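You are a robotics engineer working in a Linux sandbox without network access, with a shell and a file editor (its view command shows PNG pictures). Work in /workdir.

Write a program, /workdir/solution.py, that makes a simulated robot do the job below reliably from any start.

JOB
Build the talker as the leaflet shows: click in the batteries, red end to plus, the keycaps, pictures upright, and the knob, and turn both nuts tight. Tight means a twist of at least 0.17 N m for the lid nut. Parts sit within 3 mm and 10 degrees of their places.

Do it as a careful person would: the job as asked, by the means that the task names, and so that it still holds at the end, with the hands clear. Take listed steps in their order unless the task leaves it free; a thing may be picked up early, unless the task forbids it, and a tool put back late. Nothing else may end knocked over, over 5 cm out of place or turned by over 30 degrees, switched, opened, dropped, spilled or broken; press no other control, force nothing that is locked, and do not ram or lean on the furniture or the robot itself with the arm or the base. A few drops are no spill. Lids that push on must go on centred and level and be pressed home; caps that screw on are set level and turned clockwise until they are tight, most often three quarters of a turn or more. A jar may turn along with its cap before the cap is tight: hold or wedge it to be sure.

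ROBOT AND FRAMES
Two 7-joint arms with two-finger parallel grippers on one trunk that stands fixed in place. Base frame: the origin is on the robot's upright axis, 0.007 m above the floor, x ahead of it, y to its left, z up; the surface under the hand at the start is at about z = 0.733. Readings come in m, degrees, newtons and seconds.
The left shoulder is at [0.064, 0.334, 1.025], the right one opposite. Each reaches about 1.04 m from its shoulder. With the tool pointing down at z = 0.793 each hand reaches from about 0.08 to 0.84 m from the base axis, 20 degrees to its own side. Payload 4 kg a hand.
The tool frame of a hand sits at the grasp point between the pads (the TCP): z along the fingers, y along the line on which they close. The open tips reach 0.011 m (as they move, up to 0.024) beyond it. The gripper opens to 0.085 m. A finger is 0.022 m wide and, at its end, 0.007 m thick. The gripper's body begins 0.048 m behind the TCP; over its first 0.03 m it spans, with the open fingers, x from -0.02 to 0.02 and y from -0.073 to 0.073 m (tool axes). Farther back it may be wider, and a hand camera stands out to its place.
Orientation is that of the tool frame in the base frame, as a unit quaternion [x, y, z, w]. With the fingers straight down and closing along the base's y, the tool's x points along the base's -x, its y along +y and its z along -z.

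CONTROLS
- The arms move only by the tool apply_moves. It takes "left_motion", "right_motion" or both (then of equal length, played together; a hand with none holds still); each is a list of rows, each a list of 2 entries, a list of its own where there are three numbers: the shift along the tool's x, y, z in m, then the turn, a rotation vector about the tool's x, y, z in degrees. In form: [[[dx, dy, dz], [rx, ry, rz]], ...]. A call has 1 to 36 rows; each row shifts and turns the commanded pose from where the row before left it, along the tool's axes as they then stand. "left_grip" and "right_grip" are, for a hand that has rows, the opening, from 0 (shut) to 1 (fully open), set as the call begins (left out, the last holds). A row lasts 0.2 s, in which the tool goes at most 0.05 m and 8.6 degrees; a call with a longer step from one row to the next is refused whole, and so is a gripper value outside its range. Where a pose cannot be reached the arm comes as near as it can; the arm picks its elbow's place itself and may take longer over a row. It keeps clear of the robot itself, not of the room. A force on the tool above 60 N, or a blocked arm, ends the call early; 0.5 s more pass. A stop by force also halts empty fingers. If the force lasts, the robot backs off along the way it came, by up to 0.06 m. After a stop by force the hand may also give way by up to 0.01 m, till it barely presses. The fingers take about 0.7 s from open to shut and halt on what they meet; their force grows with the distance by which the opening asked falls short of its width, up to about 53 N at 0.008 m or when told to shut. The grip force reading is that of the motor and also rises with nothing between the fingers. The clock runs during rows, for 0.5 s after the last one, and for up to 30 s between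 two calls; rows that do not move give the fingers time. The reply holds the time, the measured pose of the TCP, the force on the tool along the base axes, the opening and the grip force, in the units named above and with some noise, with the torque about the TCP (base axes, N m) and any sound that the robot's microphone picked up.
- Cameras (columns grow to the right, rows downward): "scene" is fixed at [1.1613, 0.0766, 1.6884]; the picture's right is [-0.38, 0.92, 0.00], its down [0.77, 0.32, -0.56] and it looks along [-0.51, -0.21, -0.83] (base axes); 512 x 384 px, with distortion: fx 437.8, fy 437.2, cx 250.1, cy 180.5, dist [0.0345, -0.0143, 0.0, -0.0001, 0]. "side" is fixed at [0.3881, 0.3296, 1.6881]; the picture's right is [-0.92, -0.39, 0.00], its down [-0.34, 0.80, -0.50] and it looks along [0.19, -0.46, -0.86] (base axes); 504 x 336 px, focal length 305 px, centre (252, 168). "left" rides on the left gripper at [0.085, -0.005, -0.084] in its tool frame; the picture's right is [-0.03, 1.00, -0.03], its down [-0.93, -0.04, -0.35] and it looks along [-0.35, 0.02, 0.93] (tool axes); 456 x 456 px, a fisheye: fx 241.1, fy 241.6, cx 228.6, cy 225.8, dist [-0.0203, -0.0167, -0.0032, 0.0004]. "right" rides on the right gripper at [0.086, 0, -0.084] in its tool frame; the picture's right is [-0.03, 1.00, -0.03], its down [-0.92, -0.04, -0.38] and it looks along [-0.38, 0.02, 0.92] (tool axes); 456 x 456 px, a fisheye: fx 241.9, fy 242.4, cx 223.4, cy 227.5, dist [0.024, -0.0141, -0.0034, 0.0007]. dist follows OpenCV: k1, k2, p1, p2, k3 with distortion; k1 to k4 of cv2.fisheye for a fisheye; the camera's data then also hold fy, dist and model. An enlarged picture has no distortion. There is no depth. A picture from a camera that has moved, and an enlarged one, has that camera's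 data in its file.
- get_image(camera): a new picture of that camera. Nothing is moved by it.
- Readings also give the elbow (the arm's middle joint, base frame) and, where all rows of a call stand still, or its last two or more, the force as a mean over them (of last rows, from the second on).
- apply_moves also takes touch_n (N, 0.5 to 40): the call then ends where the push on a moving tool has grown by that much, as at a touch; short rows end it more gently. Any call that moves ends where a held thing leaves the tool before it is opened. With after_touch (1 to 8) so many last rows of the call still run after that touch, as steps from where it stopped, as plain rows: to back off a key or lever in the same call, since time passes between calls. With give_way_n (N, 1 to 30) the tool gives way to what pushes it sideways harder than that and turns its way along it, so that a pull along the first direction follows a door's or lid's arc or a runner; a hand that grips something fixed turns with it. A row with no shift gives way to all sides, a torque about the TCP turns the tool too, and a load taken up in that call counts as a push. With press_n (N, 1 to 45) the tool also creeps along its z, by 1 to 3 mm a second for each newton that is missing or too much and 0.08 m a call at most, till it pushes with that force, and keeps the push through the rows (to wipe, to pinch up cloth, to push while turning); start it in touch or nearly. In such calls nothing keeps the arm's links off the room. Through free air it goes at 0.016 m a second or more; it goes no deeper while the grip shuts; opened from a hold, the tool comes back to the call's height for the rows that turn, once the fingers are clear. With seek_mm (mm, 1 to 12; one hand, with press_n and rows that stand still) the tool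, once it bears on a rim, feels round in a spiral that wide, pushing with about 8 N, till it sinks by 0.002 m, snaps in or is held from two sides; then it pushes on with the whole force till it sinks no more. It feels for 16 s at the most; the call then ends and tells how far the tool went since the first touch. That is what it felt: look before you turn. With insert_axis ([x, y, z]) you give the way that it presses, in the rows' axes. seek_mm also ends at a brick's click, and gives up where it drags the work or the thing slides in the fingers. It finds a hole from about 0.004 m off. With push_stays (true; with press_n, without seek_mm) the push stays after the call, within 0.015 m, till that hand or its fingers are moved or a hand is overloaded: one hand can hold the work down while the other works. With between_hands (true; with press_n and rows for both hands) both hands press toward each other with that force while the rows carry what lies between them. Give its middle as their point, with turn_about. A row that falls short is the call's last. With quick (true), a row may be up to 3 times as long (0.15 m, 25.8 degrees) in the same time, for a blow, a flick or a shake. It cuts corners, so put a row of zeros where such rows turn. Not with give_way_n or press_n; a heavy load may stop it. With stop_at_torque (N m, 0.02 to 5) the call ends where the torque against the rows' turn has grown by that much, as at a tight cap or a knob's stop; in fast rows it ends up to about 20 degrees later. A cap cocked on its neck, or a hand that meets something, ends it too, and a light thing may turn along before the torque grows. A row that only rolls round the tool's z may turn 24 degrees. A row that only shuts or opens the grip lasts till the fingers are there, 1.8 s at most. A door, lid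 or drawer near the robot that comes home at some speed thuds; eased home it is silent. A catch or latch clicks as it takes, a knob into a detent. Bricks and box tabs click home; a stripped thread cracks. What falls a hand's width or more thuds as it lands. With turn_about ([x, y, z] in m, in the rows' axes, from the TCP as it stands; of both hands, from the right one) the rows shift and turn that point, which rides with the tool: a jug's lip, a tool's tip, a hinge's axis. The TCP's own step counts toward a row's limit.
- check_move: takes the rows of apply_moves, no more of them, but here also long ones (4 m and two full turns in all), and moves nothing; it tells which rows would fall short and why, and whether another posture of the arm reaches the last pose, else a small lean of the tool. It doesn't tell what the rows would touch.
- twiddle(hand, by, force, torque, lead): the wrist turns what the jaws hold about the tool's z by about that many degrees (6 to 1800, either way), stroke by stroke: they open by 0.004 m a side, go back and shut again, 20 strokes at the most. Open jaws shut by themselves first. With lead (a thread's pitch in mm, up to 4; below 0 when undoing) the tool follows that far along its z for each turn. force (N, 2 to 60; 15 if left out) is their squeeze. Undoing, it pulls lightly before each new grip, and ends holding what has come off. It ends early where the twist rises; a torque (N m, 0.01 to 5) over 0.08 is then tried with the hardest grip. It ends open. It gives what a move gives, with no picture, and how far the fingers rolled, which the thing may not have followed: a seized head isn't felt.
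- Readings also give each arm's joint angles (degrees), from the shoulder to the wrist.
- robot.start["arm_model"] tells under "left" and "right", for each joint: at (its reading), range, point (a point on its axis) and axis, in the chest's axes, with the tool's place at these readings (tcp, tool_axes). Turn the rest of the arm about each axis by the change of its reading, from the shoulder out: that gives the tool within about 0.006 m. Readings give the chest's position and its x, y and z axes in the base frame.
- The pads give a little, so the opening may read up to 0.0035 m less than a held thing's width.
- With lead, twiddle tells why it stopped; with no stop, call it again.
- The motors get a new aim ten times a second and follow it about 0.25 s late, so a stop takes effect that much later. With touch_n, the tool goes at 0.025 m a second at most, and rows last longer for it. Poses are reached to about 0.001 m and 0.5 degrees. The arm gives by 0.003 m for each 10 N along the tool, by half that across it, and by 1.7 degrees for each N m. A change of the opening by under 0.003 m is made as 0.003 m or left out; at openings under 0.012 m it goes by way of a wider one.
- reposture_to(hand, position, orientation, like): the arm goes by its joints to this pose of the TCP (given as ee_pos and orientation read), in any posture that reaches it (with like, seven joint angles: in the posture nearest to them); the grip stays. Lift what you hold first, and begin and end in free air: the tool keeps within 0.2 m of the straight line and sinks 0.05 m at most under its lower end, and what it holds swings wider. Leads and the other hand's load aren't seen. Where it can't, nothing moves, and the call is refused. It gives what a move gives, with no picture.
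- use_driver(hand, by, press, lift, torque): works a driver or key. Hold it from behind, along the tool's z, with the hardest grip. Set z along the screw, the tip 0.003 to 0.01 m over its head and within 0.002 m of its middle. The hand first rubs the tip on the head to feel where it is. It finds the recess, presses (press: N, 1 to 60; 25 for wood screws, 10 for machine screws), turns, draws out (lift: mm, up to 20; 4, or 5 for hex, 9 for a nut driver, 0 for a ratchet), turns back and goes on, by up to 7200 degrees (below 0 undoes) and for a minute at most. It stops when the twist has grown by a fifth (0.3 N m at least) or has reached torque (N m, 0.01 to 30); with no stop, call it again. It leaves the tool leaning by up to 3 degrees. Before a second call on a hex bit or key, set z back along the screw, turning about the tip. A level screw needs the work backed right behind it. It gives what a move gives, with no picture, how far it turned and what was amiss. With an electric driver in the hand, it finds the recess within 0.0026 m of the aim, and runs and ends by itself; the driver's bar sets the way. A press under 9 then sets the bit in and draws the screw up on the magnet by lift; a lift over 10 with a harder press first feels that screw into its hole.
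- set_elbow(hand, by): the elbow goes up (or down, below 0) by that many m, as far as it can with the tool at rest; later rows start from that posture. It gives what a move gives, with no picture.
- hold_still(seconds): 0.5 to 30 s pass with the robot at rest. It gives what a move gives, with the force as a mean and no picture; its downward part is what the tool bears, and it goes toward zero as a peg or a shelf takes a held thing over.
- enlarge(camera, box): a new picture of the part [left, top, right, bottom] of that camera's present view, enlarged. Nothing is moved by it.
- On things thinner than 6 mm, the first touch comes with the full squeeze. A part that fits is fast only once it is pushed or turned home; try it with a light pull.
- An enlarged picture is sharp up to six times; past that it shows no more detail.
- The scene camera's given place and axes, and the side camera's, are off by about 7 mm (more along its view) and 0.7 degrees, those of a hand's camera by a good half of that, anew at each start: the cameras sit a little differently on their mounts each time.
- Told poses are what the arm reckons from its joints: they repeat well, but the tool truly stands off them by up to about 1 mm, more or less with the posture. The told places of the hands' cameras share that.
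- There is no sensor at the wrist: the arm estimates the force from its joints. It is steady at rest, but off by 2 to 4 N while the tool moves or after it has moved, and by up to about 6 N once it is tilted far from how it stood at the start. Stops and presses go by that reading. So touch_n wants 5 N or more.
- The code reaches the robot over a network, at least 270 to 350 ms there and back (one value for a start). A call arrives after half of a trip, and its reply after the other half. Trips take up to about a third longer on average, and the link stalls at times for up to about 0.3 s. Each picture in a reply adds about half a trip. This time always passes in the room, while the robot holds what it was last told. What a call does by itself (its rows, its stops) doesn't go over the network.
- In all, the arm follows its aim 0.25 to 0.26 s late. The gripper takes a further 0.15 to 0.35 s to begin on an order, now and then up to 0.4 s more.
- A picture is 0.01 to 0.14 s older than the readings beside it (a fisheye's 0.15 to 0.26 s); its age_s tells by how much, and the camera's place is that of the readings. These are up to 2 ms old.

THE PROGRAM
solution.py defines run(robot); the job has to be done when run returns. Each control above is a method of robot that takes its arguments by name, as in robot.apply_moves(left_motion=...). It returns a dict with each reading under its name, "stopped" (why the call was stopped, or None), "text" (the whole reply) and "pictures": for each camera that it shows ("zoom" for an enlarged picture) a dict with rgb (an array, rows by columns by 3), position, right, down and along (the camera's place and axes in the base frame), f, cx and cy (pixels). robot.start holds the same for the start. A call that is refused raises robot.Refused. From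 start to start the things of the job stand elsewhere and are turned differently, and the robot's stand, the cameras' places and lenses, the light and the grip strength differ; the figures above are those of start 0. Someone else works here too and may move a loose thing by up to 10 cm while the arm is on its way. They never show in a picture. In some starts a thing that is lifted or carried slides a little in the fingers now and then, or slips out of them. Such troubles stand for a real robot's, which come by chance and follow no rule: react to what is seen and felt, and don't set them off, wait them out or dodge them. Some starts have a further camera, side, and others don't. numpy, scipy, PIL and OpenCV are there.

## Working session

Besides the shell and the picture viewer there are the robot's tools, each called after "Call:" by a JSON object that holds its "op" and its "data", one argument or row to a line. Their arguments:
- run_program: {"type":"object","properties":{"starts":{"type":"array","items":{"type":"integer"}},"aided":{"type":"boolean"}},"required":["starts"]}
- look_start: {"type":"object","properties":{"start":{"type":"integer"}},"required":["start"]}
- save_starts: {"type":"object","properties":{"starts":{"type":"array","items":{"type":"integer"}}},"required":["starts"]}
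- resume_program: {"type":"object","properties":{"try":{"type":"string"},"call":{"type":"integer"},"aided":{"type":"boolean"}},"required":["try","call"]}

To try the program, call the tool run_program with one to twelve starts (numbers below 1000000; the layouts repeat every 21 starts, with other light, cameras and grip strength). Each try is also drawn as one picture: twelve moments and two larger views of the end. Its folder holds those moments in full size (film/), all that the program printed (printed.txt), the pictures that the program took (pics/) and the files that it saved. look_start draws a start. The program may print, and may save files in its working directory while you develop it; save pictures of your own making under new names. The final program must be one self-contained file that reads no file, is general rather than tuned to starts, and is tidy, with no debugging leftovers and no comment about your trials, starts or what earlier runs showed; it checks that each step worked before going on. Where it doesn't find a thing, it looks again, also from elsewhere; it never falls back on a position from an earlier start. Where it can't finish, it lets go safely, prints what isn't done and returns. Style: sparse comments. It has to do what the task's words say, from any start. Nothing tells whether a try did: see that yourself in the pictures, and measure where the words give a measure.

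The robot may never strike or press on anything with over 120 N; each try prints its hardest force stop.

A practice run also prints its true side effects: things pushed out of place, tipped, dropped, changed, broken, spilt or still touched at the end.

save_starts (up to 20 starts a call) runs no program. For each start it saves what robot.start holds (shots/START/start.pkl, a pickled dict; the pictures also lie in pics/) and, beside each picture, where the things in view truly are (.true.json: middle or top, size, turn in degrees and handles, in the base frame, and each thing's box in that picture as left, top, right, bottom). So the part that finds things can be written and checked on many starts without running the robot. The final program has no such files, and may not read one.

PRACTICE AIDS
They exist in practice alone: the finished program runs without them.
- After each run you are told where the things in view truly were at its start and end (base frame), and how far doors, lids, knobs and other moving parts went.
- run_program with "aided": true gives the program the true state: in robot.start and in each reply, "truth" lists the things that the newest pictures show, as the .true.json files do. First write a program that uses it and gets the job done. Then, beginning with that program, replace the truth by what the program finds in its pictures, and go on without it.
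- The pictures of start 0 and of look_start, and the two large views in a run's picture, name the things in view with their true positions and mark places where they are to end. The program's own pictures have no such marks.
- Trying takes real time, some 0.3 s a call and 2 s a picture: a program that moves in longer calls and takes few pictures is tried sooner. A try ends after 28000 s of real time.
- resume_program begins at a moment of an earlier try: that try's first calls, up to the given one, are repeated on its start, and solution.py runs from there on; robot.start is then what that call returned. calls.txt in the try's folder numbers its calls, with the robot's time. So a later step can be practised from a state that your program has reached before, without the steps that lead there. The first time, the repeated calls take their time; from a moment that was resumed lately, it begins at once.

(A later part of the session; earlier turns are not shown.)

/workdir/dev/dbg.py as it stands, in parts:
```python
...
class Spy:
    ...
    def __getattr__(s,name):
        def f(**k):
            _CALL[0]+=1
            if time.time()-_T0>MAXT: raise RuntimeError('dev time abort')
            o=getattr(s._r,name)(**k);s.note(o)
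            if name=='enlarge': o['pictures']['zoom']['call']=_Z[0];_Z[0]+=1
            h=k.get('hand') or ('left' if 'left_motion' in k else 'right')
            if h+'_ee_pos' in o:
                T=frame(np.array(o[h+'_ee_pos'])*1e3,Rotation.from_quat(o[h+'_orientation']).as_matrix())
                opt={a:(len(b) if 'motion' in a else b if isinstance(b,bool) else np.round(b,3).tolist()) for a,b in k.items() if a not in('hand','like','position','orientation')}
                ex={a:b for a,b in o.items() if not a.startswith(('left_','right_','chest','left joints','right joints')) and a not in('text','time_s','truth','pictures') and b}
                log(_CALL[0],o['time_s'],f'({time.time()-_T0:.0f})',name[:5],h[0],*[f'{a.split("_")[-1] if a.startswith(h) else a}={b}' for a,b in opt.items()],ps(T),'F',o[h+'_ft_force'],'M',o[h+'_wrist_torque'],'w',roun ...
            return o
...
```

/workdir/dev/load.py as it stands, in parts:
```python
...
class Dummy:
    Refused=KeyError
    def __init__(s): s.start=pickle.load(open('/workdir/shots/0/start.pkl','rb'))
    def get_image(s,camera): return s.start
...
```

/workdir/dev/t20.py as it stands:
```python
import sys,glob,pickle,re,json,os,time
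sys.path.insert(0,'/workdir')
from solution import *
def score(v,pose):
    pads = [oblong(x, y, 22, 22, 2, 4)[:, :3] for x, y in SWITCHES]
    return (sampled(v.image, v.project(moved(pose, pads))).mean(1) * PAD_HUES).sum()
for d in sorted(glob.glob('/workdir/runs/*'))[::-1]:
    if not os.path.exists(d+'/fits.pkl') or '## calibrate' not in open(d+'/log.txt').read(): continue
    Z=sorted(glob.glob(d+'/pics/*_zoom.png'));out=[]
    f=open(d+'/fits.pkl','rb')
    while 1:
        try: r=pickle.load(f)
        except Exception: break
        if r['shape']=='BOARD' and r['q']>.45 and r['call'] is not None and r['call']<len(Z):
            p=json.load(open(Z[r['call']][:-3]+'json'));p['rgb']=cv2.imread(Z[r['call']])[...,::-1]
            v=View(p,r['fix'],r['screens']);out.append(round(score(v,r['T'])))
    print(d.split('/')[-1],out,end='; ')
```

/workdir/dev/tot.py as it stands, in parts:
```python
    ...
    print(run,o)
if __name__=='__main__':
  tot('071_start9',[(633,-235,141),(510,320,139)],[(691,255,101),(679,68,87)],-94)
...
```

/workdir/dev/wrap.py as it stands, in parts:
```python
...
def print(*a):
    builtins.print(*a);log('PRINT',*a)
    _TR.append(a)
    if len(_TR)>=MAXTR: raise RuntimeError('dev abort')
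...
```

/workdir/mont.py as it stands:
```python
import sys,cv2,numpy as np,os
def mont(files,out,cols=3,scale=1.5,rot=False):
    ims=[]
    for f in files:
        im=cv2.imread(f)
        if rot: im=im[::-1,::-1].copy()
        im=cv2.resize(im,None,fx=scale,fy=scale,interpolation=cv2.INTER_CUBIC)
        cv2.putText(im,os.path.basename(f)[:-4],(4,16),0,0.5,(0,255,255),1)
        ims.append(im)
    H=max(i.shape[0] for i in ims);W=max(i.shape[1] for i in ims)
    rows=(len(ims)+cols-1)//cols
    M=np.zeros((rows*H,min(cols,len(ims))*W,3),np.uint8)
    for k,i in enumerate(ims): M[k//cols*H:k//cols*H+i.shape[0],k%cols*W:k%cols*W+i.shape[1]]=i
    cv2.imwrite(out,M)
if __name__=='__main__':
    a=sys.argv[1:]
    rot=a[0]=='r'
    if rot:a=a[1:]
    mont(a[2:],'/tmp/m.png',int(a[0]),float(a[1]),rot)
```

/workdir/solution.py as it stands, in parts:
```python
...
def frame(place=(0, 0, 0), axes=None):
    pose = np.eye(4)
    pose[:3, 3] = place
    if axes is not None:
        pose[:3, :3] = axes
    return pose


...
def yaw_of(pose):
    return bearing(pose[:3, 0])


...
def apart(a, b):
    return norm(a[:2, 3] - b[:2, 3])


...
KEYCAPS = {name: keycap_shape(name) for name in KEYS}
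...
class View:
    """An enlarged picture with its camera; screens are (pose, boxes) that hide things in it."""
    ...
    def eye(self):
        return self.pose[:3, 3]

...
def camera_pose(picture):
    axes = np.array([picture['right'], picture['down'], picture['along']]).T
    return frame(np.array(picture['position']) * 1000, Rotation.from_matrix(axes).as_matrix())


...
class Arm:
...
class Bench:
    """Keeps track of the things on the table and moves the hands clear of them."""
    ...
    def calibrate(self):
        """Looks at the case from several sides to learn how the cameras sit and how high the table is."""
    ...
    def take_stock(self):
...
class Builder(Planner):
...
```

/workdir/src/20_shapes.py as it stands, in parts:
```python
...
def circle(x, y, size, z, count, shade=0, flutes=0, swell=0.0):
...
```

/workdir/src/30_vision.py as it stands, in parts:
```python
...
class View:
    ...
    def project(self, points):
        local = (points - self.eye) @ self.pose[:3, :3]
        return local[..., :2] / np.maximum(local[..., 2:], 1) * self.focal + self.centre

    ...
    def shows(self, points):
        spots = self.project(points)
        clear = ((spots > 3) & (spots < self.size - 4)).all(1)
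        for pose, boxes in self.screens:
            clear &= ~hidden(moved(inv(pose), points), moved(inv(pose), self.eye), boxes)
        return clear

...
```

View /tmp/m.png

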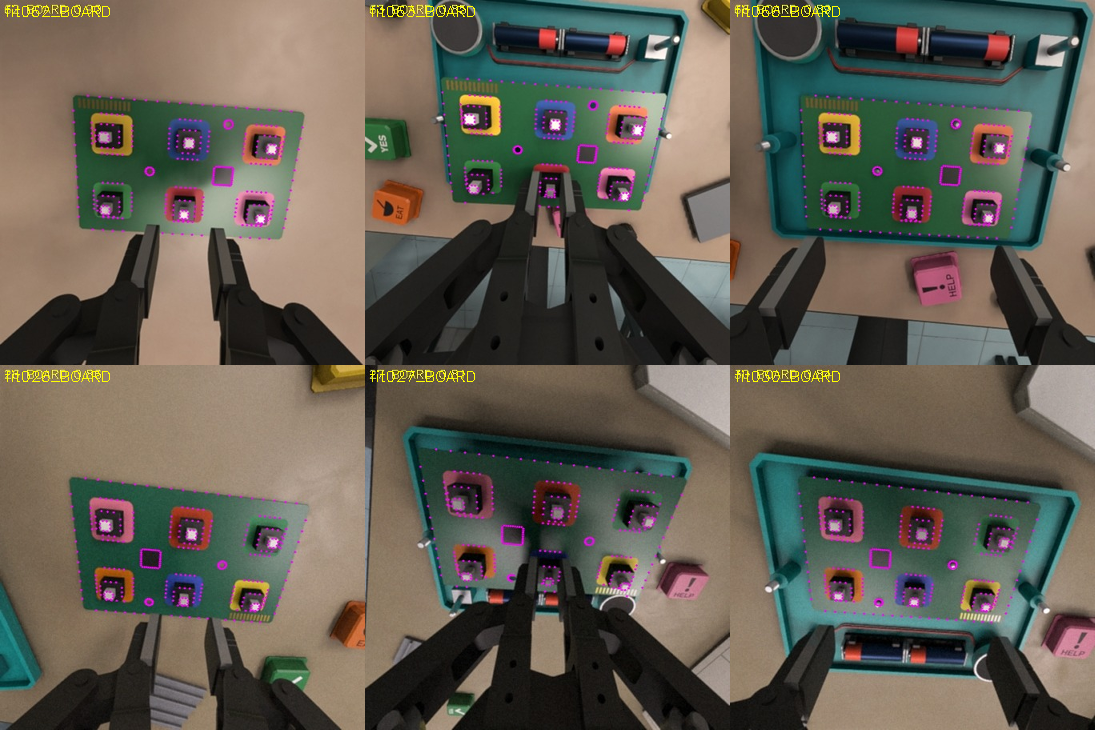

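```bash
cd /workdir; sed -i "s#Z=sorted(glob.glob(d+'/pics/\*_zoom.png'))#Z=sorted(glob.glob(d+'/pics/*_zoom.png'),key=lambda s:int(s.split('/')[-1].split('_')[0]))#" dev/t20.py; python3 dev/t20.py | tr ';' '\n' | grep -E "050_start2|044_start1"; sed -n 195,218p runs/085_start104/calls.txt; ls runs/085_start104/pics/*.png | awk -F/ '{print $NF}' | awk -F_ '$1>190 && $1<222' | tr '\n' ' '; python3 mont.py 4 0.7 $(ls runs/085_start104/pics/*.png | awk -F/ '{split($NF,a,"_"); if (a[1]+0>190 && a[1]+0<217) print}')
```

```text
 050_start2 [267, 258, 293]
 044_start1 [290, 169, 233]
195 464.2 s apply_moves
196 464.6 s enlarge
197 467.6 s apply_moves
198 469.7 s apply_moves
199 470.8 s apply_moves
200 473.9 s apply_moves
201 474.4 s enlarge
202 477.3 s apply_moves
203 478.4 s apply_moves
204 479.9 s apply_moves
205 482.8 s apply_moves
206 483.2 s enlarge
207 486.1 s apply_moves
208 487.4 s apply_moves
209 488.9 s apply_moves
210 492.5 s apply_moves
211 492.9 s enlarge
212 498.0 s apply_moves
213 498.5 s enlarge
214 506.5 s apply_moves
215 506.9 s enlarge
216 541.7 s apply_moves
217 542.1 s get_image
218 542.7 s enlarge
193_zoom.png 194_zoom.png 202_zoom.png 207_zoom.png 208_zoom.png 215_zoom.png 220_zoom.png 221_zoom.png 
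```

View /tmp/m.png

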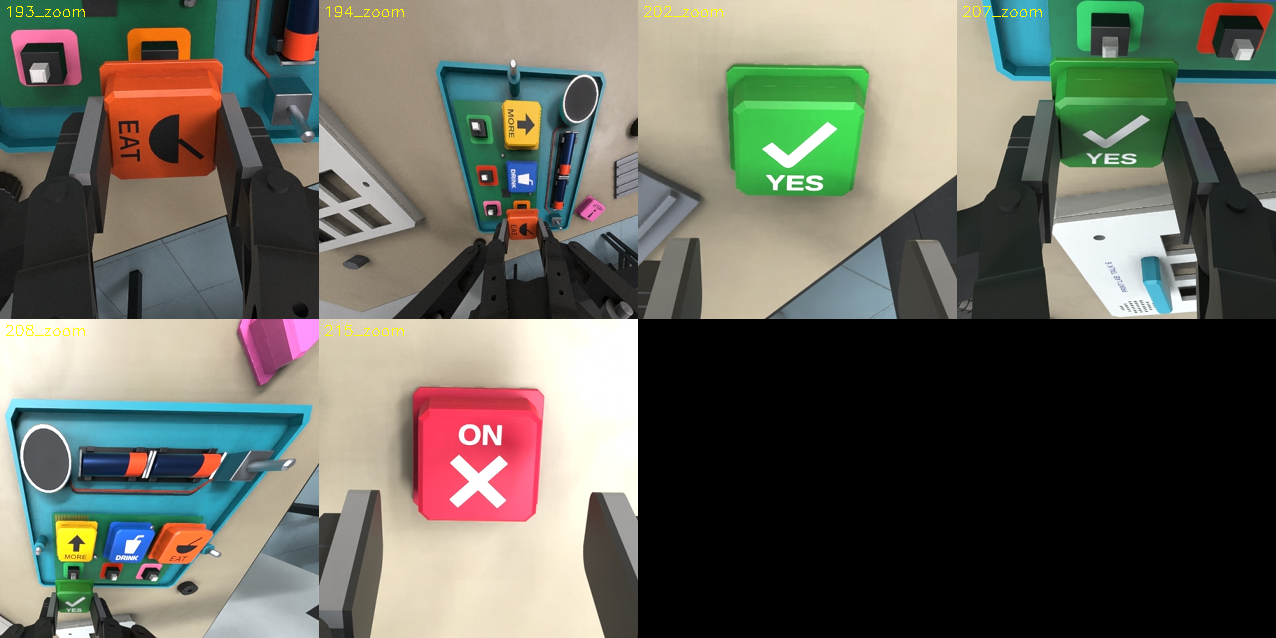

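```bash
cd /workdir; ls runs/085_start104/pics/*.png | grep -v zoom | tr '\n' ' '; N=$(ls runs/085_start104/pics/*_right.png | tail -1 | awk -F/ '{split($NF,a,"_"); print a[1]+0}'); python3 mont.py 4 0.7 $(ls runs/085_start104/pics/*.png | awk -v n=$N -F/ '{split($NF,a,"_"); if (a[1]+0>221 && a[1]+0<n) print}')
```

```text
runs/085_start104/pics/000_left.png runs/085_start104/pics/000_right.png runs/085_start104/pics/000_scene.png runs/085_start104/pics/000_side.png runs/085_start104/pics/001_right.png runs/085_start104/pics/002_left.png runs/085_start104/pics/035_right.png runs/085_start104/pics/052_left.png runs/085_start104/pics/251_right.png runs/085_start104/pics/266_left.png 
```

View /tmp/m.png

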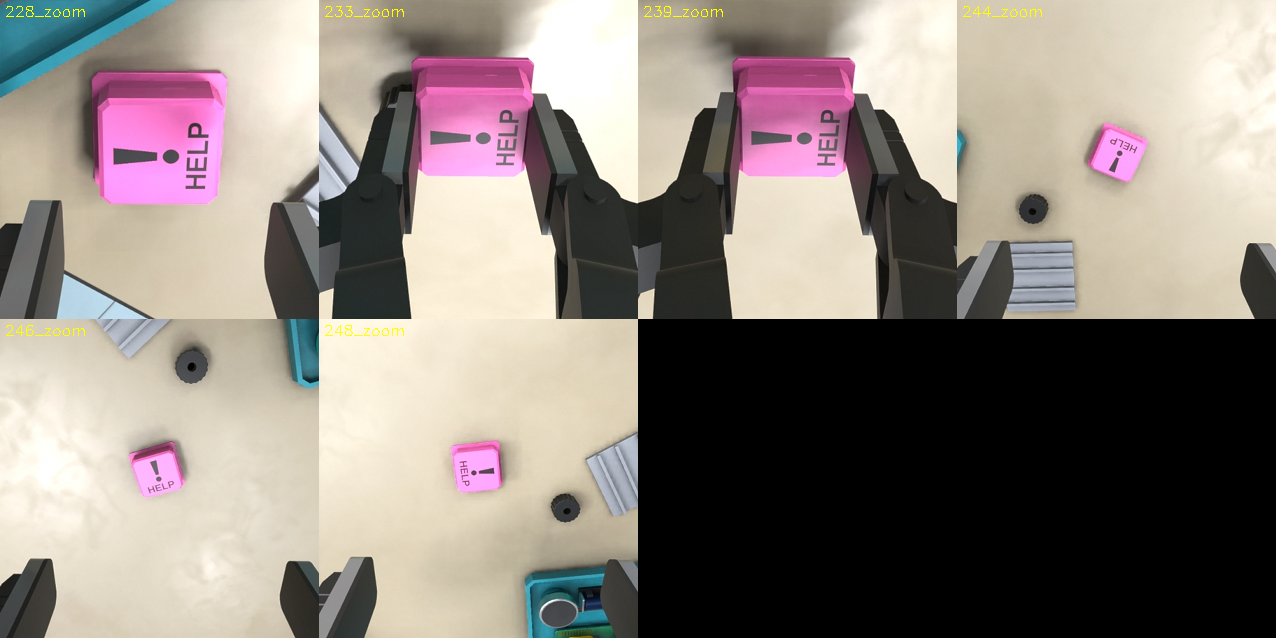

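```bash
cd /workdir; python3 mont.py 3 1.0 runs/085_start104/pics/000_scene.png runs/085_start104/pics/035_right.png runs/085_start104/pics/251_right.png  runs/085_start104/pics/000_side.png runs/085_start104/pics/052_left.png runs/085_start104/pics/266_left.png
```

```text
(no output)
```

View /tmp/m.png

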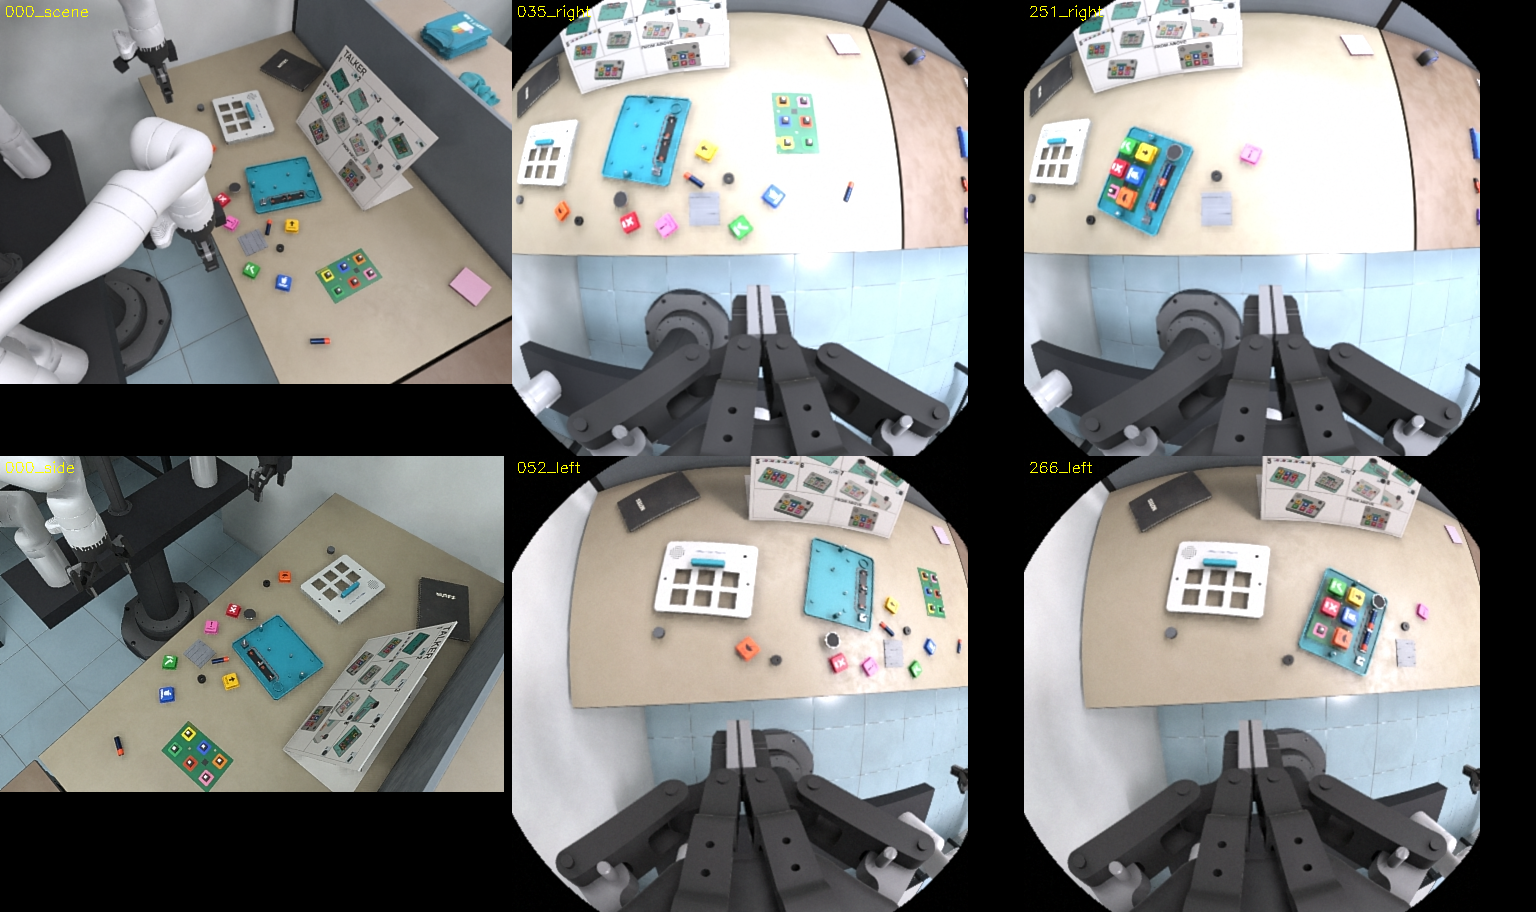

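Call:
{"op": "save_starts", "data": {
  "starts": [104,106]
}}

```text
shots/104: start.pkl, pics/000_scene.true.json, pics/000_right.true.json, pics/000_left.true.json, pics/000_side.true.json
shots/106: start.pkl, pics/000_scene.true.json, pics/000_right.true.json, pics/000_left.true.json, pics/000_side.true.json
```

```bash
cd /workdir; cat runs/085_start104/pics/036_zoom.json; cat runs/085_start104/pics/035_right.json; cat > dev/rp.py <<'E'
"""offline replay of calibrate + take_stock from a run's pictures"""
import sys,glob,pickle,re,json,os,time
sys.path.insert(0,'/workdir')
import solution as S
from solution import *
np.set_printoptions(suppress=True,precision=2,linewidth=200)
def ps(T): return f"[{T[0,3]:.1f} {T[1,3]:.1f} {T[2,3]:.1f} yaw {yaw_of(T):.1f}]"
def shape_name(sh):
    for k,v in {**vars(S),**KEYCAPS}.items():
        if v is sh: return k
class Fake:
    class Refused(Exception): pass
    def __init__(s,d):
        s.files=sorted([f for f in glob.glob(d+'/pics/*.png') if '/000_' not in f],key=lambda s:int(s.split('/')[-1].split('_')[0]));s.i=0
        s.start=pickle.load(open('/workdir/shots/0/start.pkl','rb'))
        for side in('left','right'):
            p0=s.start['pictures'][side];T0=frame(1000*np.array(s.start[side+'_ee_pos']),Rotation.from_quat(s.start[side+'_orientation']).as_matrix())
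            T=camera_pose(json.load(open(f'{d}/pics/000_{side}.json')))@inv(camera_pose(p0))@T0
            s.start[side+'_ee_pos']=T[:3,3]/1000;s.start[side+'_orientation']=Rotation.from_matrix(T[:3,:3]).as_quat()
        f=f"/workdir/shots/{d.split('start')[-1]}/start.pkl"
        if os.path.exists(f): s.start=pickle.load(open(f,'rb'))
    def peek(s):
        f=s.files[s.i];p=json.load(open(f[:-3]+'json'));p['rgb']=cv2.imread(f)[...,::-1];return p
    def nxt(s): p=s.peek();s.i+=1;return p
    def get_image(s,camera): assert camera in s.files[s.i],s.files[s.i];return dict(pictures={camera:s.nxt()})
    def enlarge(s,camera,box): assert 'zoom' in s.files[s.i];return dict(pictures={'zoom':s.nxt()})
def travel(self,arm,target,width=None,margin=None):
    arm.pose=camera_pose(arm.robot.peek())@inv(arm.mount);arm.width=width
Bench.travel=travel
def rep(self,pose): self.pose=pose
Arm.reposture=rep
_h=View.hunt
def hunt(self,shape,h):
    q,T=_h(self,shape,h);print('  hunt',shape_name(shape),'R' if self.eye[1]<0 else 'L',f'{q:.2f}',ps(T),f'{q-apart(T,self.pose)/1500:.2f}');return q,T
View.hunt=hunt
def replay(d):
    b=Builder(Fake(d));b.calibrate();return b
if __name__=='__main__':
    b=replay(sys.argv[1]);b.take_stock()
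    for p in b.loose: print(p.name,ps(p.pose))
E
python3 dev/rp.py runs/085_start104
```

```text
{"position": [0.5557, -0.2953, 1.2769], "right": [0.0102, -0.9998, 0.0151], "down": [-0.9994, -0.0097, 0.0349], "along": [-0.0348, -0.0155, -0.9993], "f": 435.9, "cx": 625.5, "cy": 641.3, "age_s": 0.203}{"position": [0.5557, -0.2953, 1.2769], "right": [0.0103, -0.9998, 0.0151], "down": [-0.9994, -0.0098, 0.035], "along": [-0.0348, -0.0155, -0.9993], "f": 255.8, "cx": 233.6, "cy": 236.8, "fy": 256.4, "dist": [0.0027, -0.0218, -0.0038, 0.0002], "model": "fisheye", "age_s": 0.19}  hunt CASE R 0.55 [759.4 -73.8 739.8 yaw 169.2] 0.35
  hunt CASE L 0.64 [763.0 -52.1 740.2 yaw 169.2] 0.41
  hunt BOARD R 0.85 [806.4 -410.9 730.5 yaw 3.7] 0.67
  hunt LID R 0.63 [768.8 265.2 732.0 yaw -97.7] 0.23
  hunt LID L 0.93 [767.4 266.1 731.1 yaw -97.1] 0.78
  hunt CELL R 0.71 [661.7 -184.9 738.5 yaw 55.2] 0.61
  hunt CELL R 0.56 [644.8 -531.4 738.4 yaw -22.2] 0.39
  hunt CELL L 0.00 [1025.3 -215.3 738.8 yaw -28.2] -0.43
  hunt SPEAKER R 0.90 [621.1 -16.4 731.4 yaw -176.5] 0.71
  hunt more R 0.77 [728.7 -210.0 731.3 yaw -29.1] 0.64
  hunt drink R 0.82 [627.3 -357.8 731.6 yaw -37.7] 0.75
  hunt eat R 0.78 [600.5 176.1 731.7 yaw -138.6] 0.47
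  hunt eat L 0.79 [600.5 175.7 730.8 yaw -138.9] 0.75
  hunt yes R 0.74 [559.5 -287.8 731.6 yaw -142.0] 0.74
  hunt no R 0.73 [569.3 -36.2 732.3 yaw -156.2] 0.56
  hunt no L 0.79 [569.5 -34.7 732.6 yaw -155.9] 0.63
  hunt help R 0.71 [562.7 -124.9 732.1 yaw 36.9] 0.60
  hunt help L 0.75 [563.1 -123.6 732.0 yaw 37.7] 0.53
  hunt NUT R 0.76 [664.9 -260.8 731.5 yaw -98.5] 0.69
  hunt NUT R 0.71 [574.8 114.1 731.7 yaw 82.0] 0.44
  hunt NUT L 0.80 [574.9 114.2 731.5 yaw 1.3] 0.73
  hunt KNOB R 0.33 [994.8 -136.7 731.5 yaw 90.9] 0.02
  hunt KNOB L 0.77 [642.7 372.0 731.7 yaw -8.8] 0.65Traceback (most recent call last):
  File "/workdir/dev/rp.py", line 39, in <module>
    b=replay(sys.argv[1]);b.take_stock()
                          ~~~~~~~~~~~~^^
  File "/workdir/solution.py", line 1158, in take_stock
    missing = self.survey([self.case, *self.loose], views)
  File "/workdir/solution.py", line 1170, in survey
    missing, views = self.identify(missing, views or self.scans(stations)), None
                                                     ~~~~~~~~~~^^^^^^^^^^
  File "/workdir/solution.py", line 1153, in scans
    views.append(arm.scan())
                 ~~~~~~~~^^
  File "/workdir/solution.py", line 938, in scan
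    whole = self.robot.get_image(camera=self.side)['pictures'][self.side]
            ~~~~~~~~~~~~~~~~~~~~^^^^^^^^^^^^^^^^^^
  File "/workdir/dev/rp.py", line 25, in get_image
    def get_image(s,camera): assert camera in s.files[s.i],s.files[s.i];return dict(pictures={camera:s.nxt()})
                                    ^^^^^^^^^^^^^^^^^^^^^^
AssertionError: runs/085_start104/pics/069_zoom.png
```

```bash
cd /workdir; cat > /tmp/w.py <<'E'
import sys;sys.path.insert(0,'/workdir/dev')
from rp import *
d='/workdir/runs/085_start104'
F=Fake(d);out=[]
for f in F.files:
    n=int(f.split('/')[-1].split('_')[0])
    if 'zoom' not in f or not 68<n<250: continue
    p=json.load(open(f[:-3]+'json'));p['rgb']=cv2.imread(f)[...,::-1]
    v=View(p,np.eye(4));P=np.array([[665,-261,740],[668,-210,740.]])
    print(n,v.eye.round(),v.shows(P))
    if v.shows(P).any():
        im=p['rgb'].copy()
        for u,c in zip(v.project(P),((255,0,0),(0,255,0))): cv2.circle(im,tuple(u.astype(int).tolist()),20,c,2)
        cv2.imwrite(f'/tmp/w{n:03d}.png',im[...,::-1])
E
rm -f /tmp/w*.png; python3 /tmp/w.py; python3 mont.py 5 0.6 /tmp/w*.png
```

```text
69 [ 635. -231.  906.] [False  True]
75 [ 839. -129.  908.] [False False]
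76 [ 839. -129.  907.] [False  True]
84 [ 734. -563.  874.] [False False]
90 [638. -98. 876.] [False False]
91 [638. -98. 876.] [False False]
97 [652.  10. 920.] [False False]
102 [ 873. -116.  912.] [False False]
104 [ 873. -116.  912.] [ True  True]
109 [ 873. -116.  923.] [ True  True]
110 [ 873. -116.  923.] [False False]
113 [ 858. -378.  908.] [False False]
118 [ 722. -282.  888.] [ True False]
124 [ 709. -388.  907.] [ True  True]
130 [825. -63. 906.] [False False]
131 [825. -63. 906.] [False  True]
137 [826. -64. 916.] [False  True]
138 [826. -64. 916.] [False False]
140 [642.   2. 885.] [False False]
146 [ 750. -376.  865.] [ True  True]
151 [673.  18. 891.] [ True  True]
158 [592.  66. 891.] [ True  True]
160 [ 769. -127.  875.] [ True False]
166 [ 691. -135.  885.] [False False]
167 [ 691. -135.  885.] [False False]
174 [ 580. -423.  889.] [False False]
179 [700.  50. 895.] [False  True]
181 [700.  50. 895.] [ True  True]
187 [658. 230. 887.] [False False]
193 [695. -32. 898.] [False False]
194 [695. -32. 898.] [False False]
202 [ 627. -365.  864.] [False False]
207 [706. -97. 874.] [False False]
208 [706. -97. 874.] [False False]
215 [ 783. -274.  897.] [False False]
220 [713.  84. 908.] [False False]
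221 [713.  84. 908.] [ True  True]
228 [626. -72. 886.] [False False]
233 [ 728. -124.  866.] [ True  True]
239 [ 747. -203.  865.] [False False]
244 [ 782. -275. 1009.] [ True  True]
246 [ 638. -216.  994.] [ True  True]
248 [ 672. -373.  994.] [ True  True]
```

View /tmp/m.png

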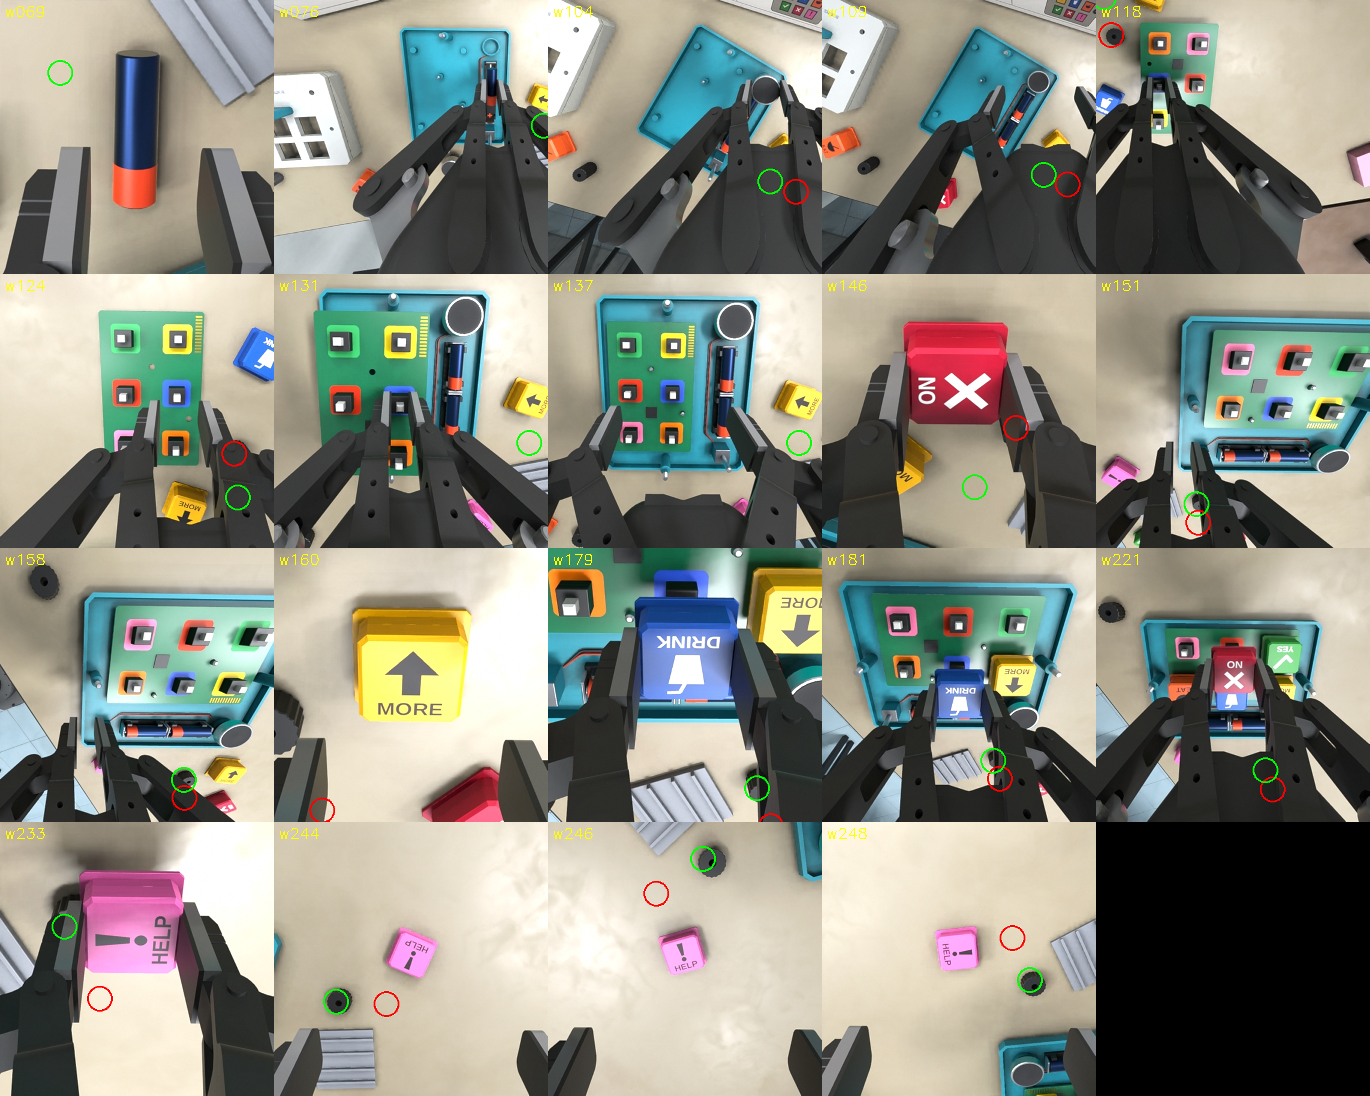

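Call:
{"op": "run_program", "data": {
  "starts": [106,110,111,112,113,114,115]
}}

```text
start 106: the program ran to its end; ended at 1411 s after 532 calls; force stops 0; side effects: none; picture: runs/087_start106/film.png
truly, at the start (base frame, m): talker case middle [0.663, 0.004, 0.77], turned -164.0 degrees; speaker middle [0.533, -0.306, 0.759], turned 58.0 degrees; switch board middle [0.732, -0.218, 0.758], turned 98.0 degrees; talker lid middle [0.766, 0.247, 0.768], turned -92.0 degrees; battery middle [0.866, -0.039, 0.756], turned 91.0 degrees; battery middle [0.617, -0.179, 0.756], turned 12.0 degrees; more keycap middle [0.874, -0.274, 0.757], turned 20.0 degrees; drink keycap middle [0.73, -0.498, 0.757], turned -102.0 degrees; eat keycap middle [0.711, -0.382, 0.757], turned -84.0 degrees; yes keycap middle [0.638, -0.339, 0.757], turned -80.0 degrees; no keycap middle [0.609, 0.348, 0.757], turned 83.0 degrees; help keycap middle [0.822, 0.012, 0.757], turned 15.0 degrees; lid nut middle [0.532, -0.36, 0.755], turned 75.0 degrees; lid nut middle [0.602, 0.226, 0.755], turned -143.0 degrees; volume knob middle [0.625, 0.435, 0.757], turned 29.0 degrees; battery rest middle [0.571, -0.232, 0.753], turned -102.0 degrees
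truly, at the end (base frame, m): talker case middle [0.684, 0.09, 0.77], turned -139.0 degrees; speaker middle [0.782, 0.098, 0.765], turned 83.0 degrees; switch board middle [0.665, 0.113, 0.77], turned -139.0 degrees; talker lid middle [0.685, 0.09, 0.781], turned -139.0 degrees; battery middle [0.742, 0.064, 0.766], turned -139.0 degrees; battery middle [0.7, 0.027, 0.766], turned -139.0 degrees; more keycap middle [0.722, 0.129, 0.781], turned -139.0 degrees; drink keycap middle [0.681, 0.094, 0.781], turned -139.0 degrees; eat keycap middle [0.64, 0.059, 0.781], turned -140.0 degrees; yes keycap middle [0.69, 0.167, 0.781], turned -139.0 degrees; no keycap middle [0.649, 0.132, 0.781], turned -139.0 degrees; help keycap middle [0.608, 0.096, 0.781], turned -139.0 degrees; lid nut middle [0.605, 0.038, 0.788], turned 142.0 degrees; lid nut middle [0.747, 0.161, 0.788], turned -92.0 degrees; volume knob middle [0.661, -0.006, 0.791], turned 9.0 degrees; battery rest middle [0.571, -0.232, 0.753], turned -102.0 degrees
The talker is built.

start 110: the program ran to its end; ended at 1246 s after 483 calls; force stops 0; side effects: none; picture: runs/087_start110/film.png
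truly, at the start (base frame, m): talker case middle [0.706, 0.018, 0.758], turned -80.0 degrees; speaker middle [0.601, -0.303, 0.747], turned 125.0 degrees; switch board middle [0.811, -0.37, 0.746], turned -47.0 degrees; talker lid middle [0.768, 0.263, 0.755], turned 19.0 degrees; battery middle [0.491, -0.064, 0.743], turned -100.0 degrees; battery middle [0.784, -0.166, 0.743], turned 35.0 degrees; more keycap middle [0.514, -0.353, 0.744], turned 147.0 degrees; drink keycap middle [0.583, 0.378, 0.744], turned 155.0 degrees; eat keycap middle [0.517, -0.43, 0.744], turned 8.0 degrees; yes keycap middle [0.544, -0.022, 0.744], turned -109.0 degrees; no keycap middle [0.631, 0.525, 0.744], turned 58.0 degrees; help keycap middle [0.554, 0.188, 0.744], turned -29.0 degrees; lid nut middle [0.637, -0.2, 0.742], turned 97.0 degrees; lid nut middle [0.571, 0.079, 0.742], turned -82.0 degrees; volume knob middle [0.5, -0.269, 0.745], turned -75.0 degrees; battery rest middle [0.558, -0.169, 0.74], turned -105.0 degrees
truly, at the end (base frame, m): talker case middle [0.684, -0.013, 0.758], turned -94.0 degrees; speaker middle [0.747, 0.062, 0.753], turned -138.0 degrees; switch board middle [0.654, -0.011, 0.758], turned -94.0 degrees; talker lid middle [0.684, -0.012, 0.769], turned -94.0 degrees; battery middle [0.744, 0.01, 0.753], turned -93.0 degrees; battery middle [0.74, -0.046, 0.753], turned -93.0 degrees; more keycap middle [0.682, 0.042, 0.768], turned -94.0 degrees; drink keycap middle [0.679, -0.012, 0.768], turned -95.0 degrees; eat keycap middle [0.676, -0.066, 0.768], turned -94.0 degrees; yes keycap middle [0.633, 0.045, 0.768], turned -93.0 degrees; no keycap middle [0.629, -0.009, 0.768], turned -94.0 degrees; help keycap middle [0.626, -0.063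, 0.768], turned -94.0 degrees; lid nut middle [0.666, -0.106, 0.775], turned -7.0 degrees; lid nut middle [0.678, 0.082, 0.775], turned -123.0 degrees; volume knob middle [0.737, -0.096, 0.779], turned -64.0 degrees; battery rest middle [0.558, -0.169, 0.74], turned -105.0 degrees
The talker is built.

start 111: the program ran to its end; ended at 1268 s after 483 calls; force stops 0; side effects: none; picture: runs/087_start111/film.png
truly, at the start (base frame, m): talker case middle [0.679, -0.132, 0.76], turned -93.0 degrees; speaker middle [0.848, -0.114, 0.749], turned -20.0 degrees; switch board middle [0.635, -0.443, 0.748], turned -90.0 degrees; talker lid middle [0.814, 0.109, 0.757], turned 155.0 degrees; battery middle [0.451, -0.374, 0.745], turned 172.0 degrees; battery middle [0.537, -0.025, 0.745], turned 10.0 degrees; more keycap middle [0.783, -0.305, 0.746], turned -2.0 degrees; drink keycap middle [0.503, -0.574, 0.746], turned 138.0 degrees; eat keycap middle [0.582, 0.068, 0.746], turned -148.0 degrees; yes keycap middle [0.712, 0.343, 0.746], turned -50.0 degrees; no keycap middle [0.639, -0.576, 0.746], turned 142.0 degrees; help keycap middle [0.597, 0.242, 0.746], turned 76.0 degrees; lid nut middle [0.777, -0.422, 0.744], turned 25.0 degrees; lid nut middle [0.455, -0.297, 0.744], turned -155.0 degrees; volume knob middle [0.515, -0.385, 0.747], turned 175.0 degrees; battery rest middle [0.529, -0.261, 0.742], turned -60.0 degrees
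truly, at the end (base frame, m): talker case middle [0.679, -0.133, 0.76], turned -94.0 degrees; speaker middle [0.743, -0.058, 0.755], turned 30.0 degrees; switch board middle [0.649, -0.131, 0.76], turned -94.0 degrees; talker lid middle [0.679, -0.133, 0.77], turned -94.0 degrees; battery middle [0.734, -0.166, 0.755], turned -94.0 degrees; battery middle [0.738, -0.11, 0.755], turned -94.0 degrees; more keycap middle [0.678, -0.079, 0.77], turned -94.0 degrees; drink keycap middle [0.674, -0.133, 0.77], turned -94.0 degrees; eat keycap middle [0.67, -0.187, 0.77], turned -94.0 degrees; yes keycap middle [0.628, -0.075, 0.77], turned -95.0 degrees; no keycap middle [0.624, -0.129, 0.77], turned -94.0 degrees; help keycap middle [0.62, -0.183, 0.77], turned -94.0 degrees; lid nut middle [0.673, -0.038, 0.777], turned 118.0 degrees; lid nut middle [0.66, -0.226, 0.777], turned 132.0 degrees; volume knob middle [0.731, -0.217, 0.78], turned 175.0 degrees; battery rest middle [0.529, -0.261, 0.742], turned -60.0 degrees
The talker is built.

start 112: the program ran to its end; ended at 1520 s after 602 calls; force stops 0; side effects: none; picture: runs/087_start112/film.png
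truly, at the start (base frame, m): 
truly, at the end (base frame, m): 
Trying again: the knob is not where it was expected
The talker is built.

start 113: the program ran to its end; ended at 1413 s after 551 calls; force stops 0; side effects: none; picture: runs/087_start113/film.png
truly, at the start (base frame, m): talker case middle [0.731, -0.014, 0.754], turned -101.0 degrees; speaker middle [0.53, 0.362, 0.743], turned -46.0 degrees; switch board middle [0.928, -0.314, 0.742], turned 20.0 degrees; talker lid middle [0.741, 0.238, 0.752], turned -21.0 degrees; battery middle [0.666, -0.299, 0.74], turned -96.0 degrees; battery middle [0.537, -0.004, 0.74], turned -63.0 degrees; more keycap middle [0.593, 0.11, 0.741], turned 85.0 degrees; drink keycap middle [0.585, 0.433, 0.741], turned -168.0 degrees; eat keycap middle [0.735, -0.349, 0.741], turned -33.0 degrees; yes keycap middle [0.592, -0.473, 0.741], turned 3.0 degrees; no keycap middle [0.683, -0.171, 0.741], turned 98.0 degrees; help keycap middle [0.725, -0.257, 0.741], turned 133.0 degrees; lid nut middle [0.531, 0.204, 0.739], turned -23.0 degrees; lid nut middle [0.6, -0.34, 0.739], turned -9.0 degrees; volume knob middle [0.582, -0.409, 0.741], turned -69.0 degrees; battery rest middle [0.577, -0.239, 0.736], turned -40.0 degrees
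truly, at the end (base frame, m): talker case middle [0.691, -0.017, 0.754], turned -113.0 degrees; speaker middle [0.775, 0.033, 0.749], turned 157.0 degrees; switch board middle [0.663, -0.005, 0.754], turned -114.0 degrees; talker lid middle [0.691, -0.017, 0.765], turned -113.0 degrees; battery middle [0.755, -0.015, 0.75], turned -113.0 degrees; battery middle [0.733, -0.067, 0.75], turned -113.0 degrees; more keycap middle [0.708, 0.034, 0.765], turned -114.0 degrees; drink keycap middle [0.686, -0.015, 0.765], turned -114.0 degrees; eat keycap middle [0.664, -0.065, 0.765], turned -113.0 degrees; yes keycap middle [0.663, 0.054, 0.765], turned -114.0 degrees; no keycap middle [0.641, 0.005, 0.765], turned -114.0 degrees; help keycap middle [0.619, -0.044, 0.765], turned -114.0 degrees; lid nut middle [0.717, 0.074, 0.771], turned -97.0 degrees; lid nut middle [0.643, -0.099, 0.771], turned 78.0 degrees; volume knob middle [0.712, -0.113, 0.775], turned -61.0 degrees; battery rest middle [0.577, -0.239, 0.736], turned -40.0 degrees
Trying again: the lid is not where it was expected
The talker is built.

start 114: the program ran to its end; ended at 1531 s after 646 calls; force stops 0; side effects: none; picture: runs/087_start114/film.png
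truly, at the start (base frame, m): talker case middle [0.698, 0.161, 0.768], turned -94.0 degrees; speaker middle [0.526, 0.577, 0.757], turned 114.0 degrees; switch board middle [0.881, -0.1, 0.756], turned -80.0 degrees; talker lid middle [0.643, 0.412, 0.766], turned -179.0 degrees; battery middle [0.566, 0.036, 0.754], turned -33.0 degrees; battery middle [0.711, -0.114, 0.754], turned 176.0 degrees; more keycap middle [0.592, -0.14, 0.755], turned -2.0 degrees; drink keycap middle [0.478, 0.506, 0.755], turned -77.0 degrees; eat keycap middle [0.676, 0.007, 0.755], turned -67.0 degrees; yes keycap middle [0.706, -0.295, 0.755], turned 97.0 degrees; no keycap middle [0.597, 0.604, 0.755], turned -133.0 degrees; help keycap middle [0.524, 0.205, 0.755], turned 108.0 degrees; lid nut middle [0.633, -0.235, 0.753], turned 141.0 degrees; lid nut middle [0.509, 0.32, 0.753], turned 139.0 degrees; volume knob middle [0.774, -0.065, 0.755], turned -158.0 degrees; battery rest middle [0.613, -0.043, 0.751], turned -77.0 degrees
truly, at the end (base frame, m): talker case middle [0.694, 0.158, 0.768], turned -93.0 degrees; speaker middle [0.755, 0.234, 0.763], turned 20.0 degrees; switch board middle [0.664, 0.159, 0.768], turned -92.0 degrees; talker lid middle [0.694, 0.158, 0.779], turned -93.0 degrees; battery middle [0.753, 0.182, 0.764], turned -93.0 degrees; battery middle [0.75, 0.126, 0.764], turned -93.0 degrees; more keycap middle [0.691, 0.212, 0.779], turned -92.0 degrees; drink keycap middle [0.689, 0.158, 0.779], turned -92.0 degrees; eat keycap middle [0.686, 0.104, 0.779], turned -92.0 degrees; yes keycap middle [0.641, 0.214, 0.779], turned -93.0 degrees; no keycap middle [0.639, 0.16, 0.779], turned -93.0 degrees; help keycap middle [0.636, 0.106, 0.779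], turned -93.0 degrees; lid nut middle [0.677, 0.065, 0.786], turned 129.0 degrees; lid nut middle [0.686, 0.252, 0.786], turned 79.0 degrees; volume knob middle [0.748, 0.075, 0.789], turned -153.0 degrees; battery rest middle [0.613, -0.043, 0.751], turned -77.0 degrees
Trying again: the battery is not where it was expected
The talker is built.

start 115: the program ran to its end; ended at 1506 s after 575 calls; force stops 0; side effects: none; picture: runs/087_start115/film.png
truly, at the start (base frame, m): talker case middle [0.724, 0.096, 0.769], turned -77.0 degrees; speaker middle [0.764, -0.145, 0.758], turned -119.0 degrees; switch board middle [0.771, -0.319, 0.757], turned -95.0 degrees; talker lid middle [0.765, 0.442, 0.767], turned 8.0 degrees; battery middle [0.55, 0.123, 0.755], turned -117.0 degrees; battery middle [0.658, -0.185, 0.755], turned 162.0 degrees; more keycap middle [0.471, 0.527, 0.756], turned 44.0 degrees; drink keycap middle [0.867, -0.077, 0.756], turned -52.0 degrees; eat keycap middle [0.583, -0.204, 0.756], turned 66.0 degrees; yes keycap middle [0.6, -0.336, 0.756], turned 14.0 degrees; no keycap middle [0.53, 0.339, 0.756], turned 49.0 degrees; help keycap middle [0.596, 0.26, 0.756], turned -111.0 degrees; lid nut middle [0.54, -0.155, 0.754], turned 117.0 degrees; lid nut middle [0.509, -0.048, 0.754], turned -122.0 degrees; volume knob middle [0.573, 0.001, 0.756], turned -110.0 degrees; battery rest middle [0.598, -0.078, 0.751], turned -87.0 degrees
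truly, at the end (base frame, m): talker case middle [0.69, 0.12, 0.769], turned -80.0 degrees; speaker middle [0.733, 0.208, 0.764], turned -126.0 degrees; switch board middle [0.66, 0.114, 0.769], turned -80.0 degrees; talker lid middle [0.691, 0.119, 0.78], turned -80.0 degrees; battery middle [0.742, 0.156, 0.765], turned -80.0 degrees; battery middle [0.752, 0.101, 0.765], turned -79.0 degrees; more keycap middle [0.676, 0.172, 0.78], turned -80.0 degrees; drink keycap middle [0.685, 0.118, 0.78], turned -80.0 degrees; eat keycap middle [0.694, 0.065, 0.78], turned -79.0 degrees; yes keycap middle [0.627, 0.163, 0.78], turned -80.0 degrees; no keycap middle [0.636, 0.11, 0.78], turned -80.0 degrees; help keycap middle [0.645, 0.057, 0.78], turned -80.0 degrees; lid nut middle [0.695, 0.025, 0.786], turned 8.0 degrees; lid nut middle [0.662, 0.21, 0.786], turned -163.0 degrees; volume knob middle [0.761, 0.051, 0.79], turned -109.0 degrees; battery rest middle [0.598, -0.078, 0.751], turned -87.0 degrees
Trying again: the board slipped out of the fingers
The talker is built.
```

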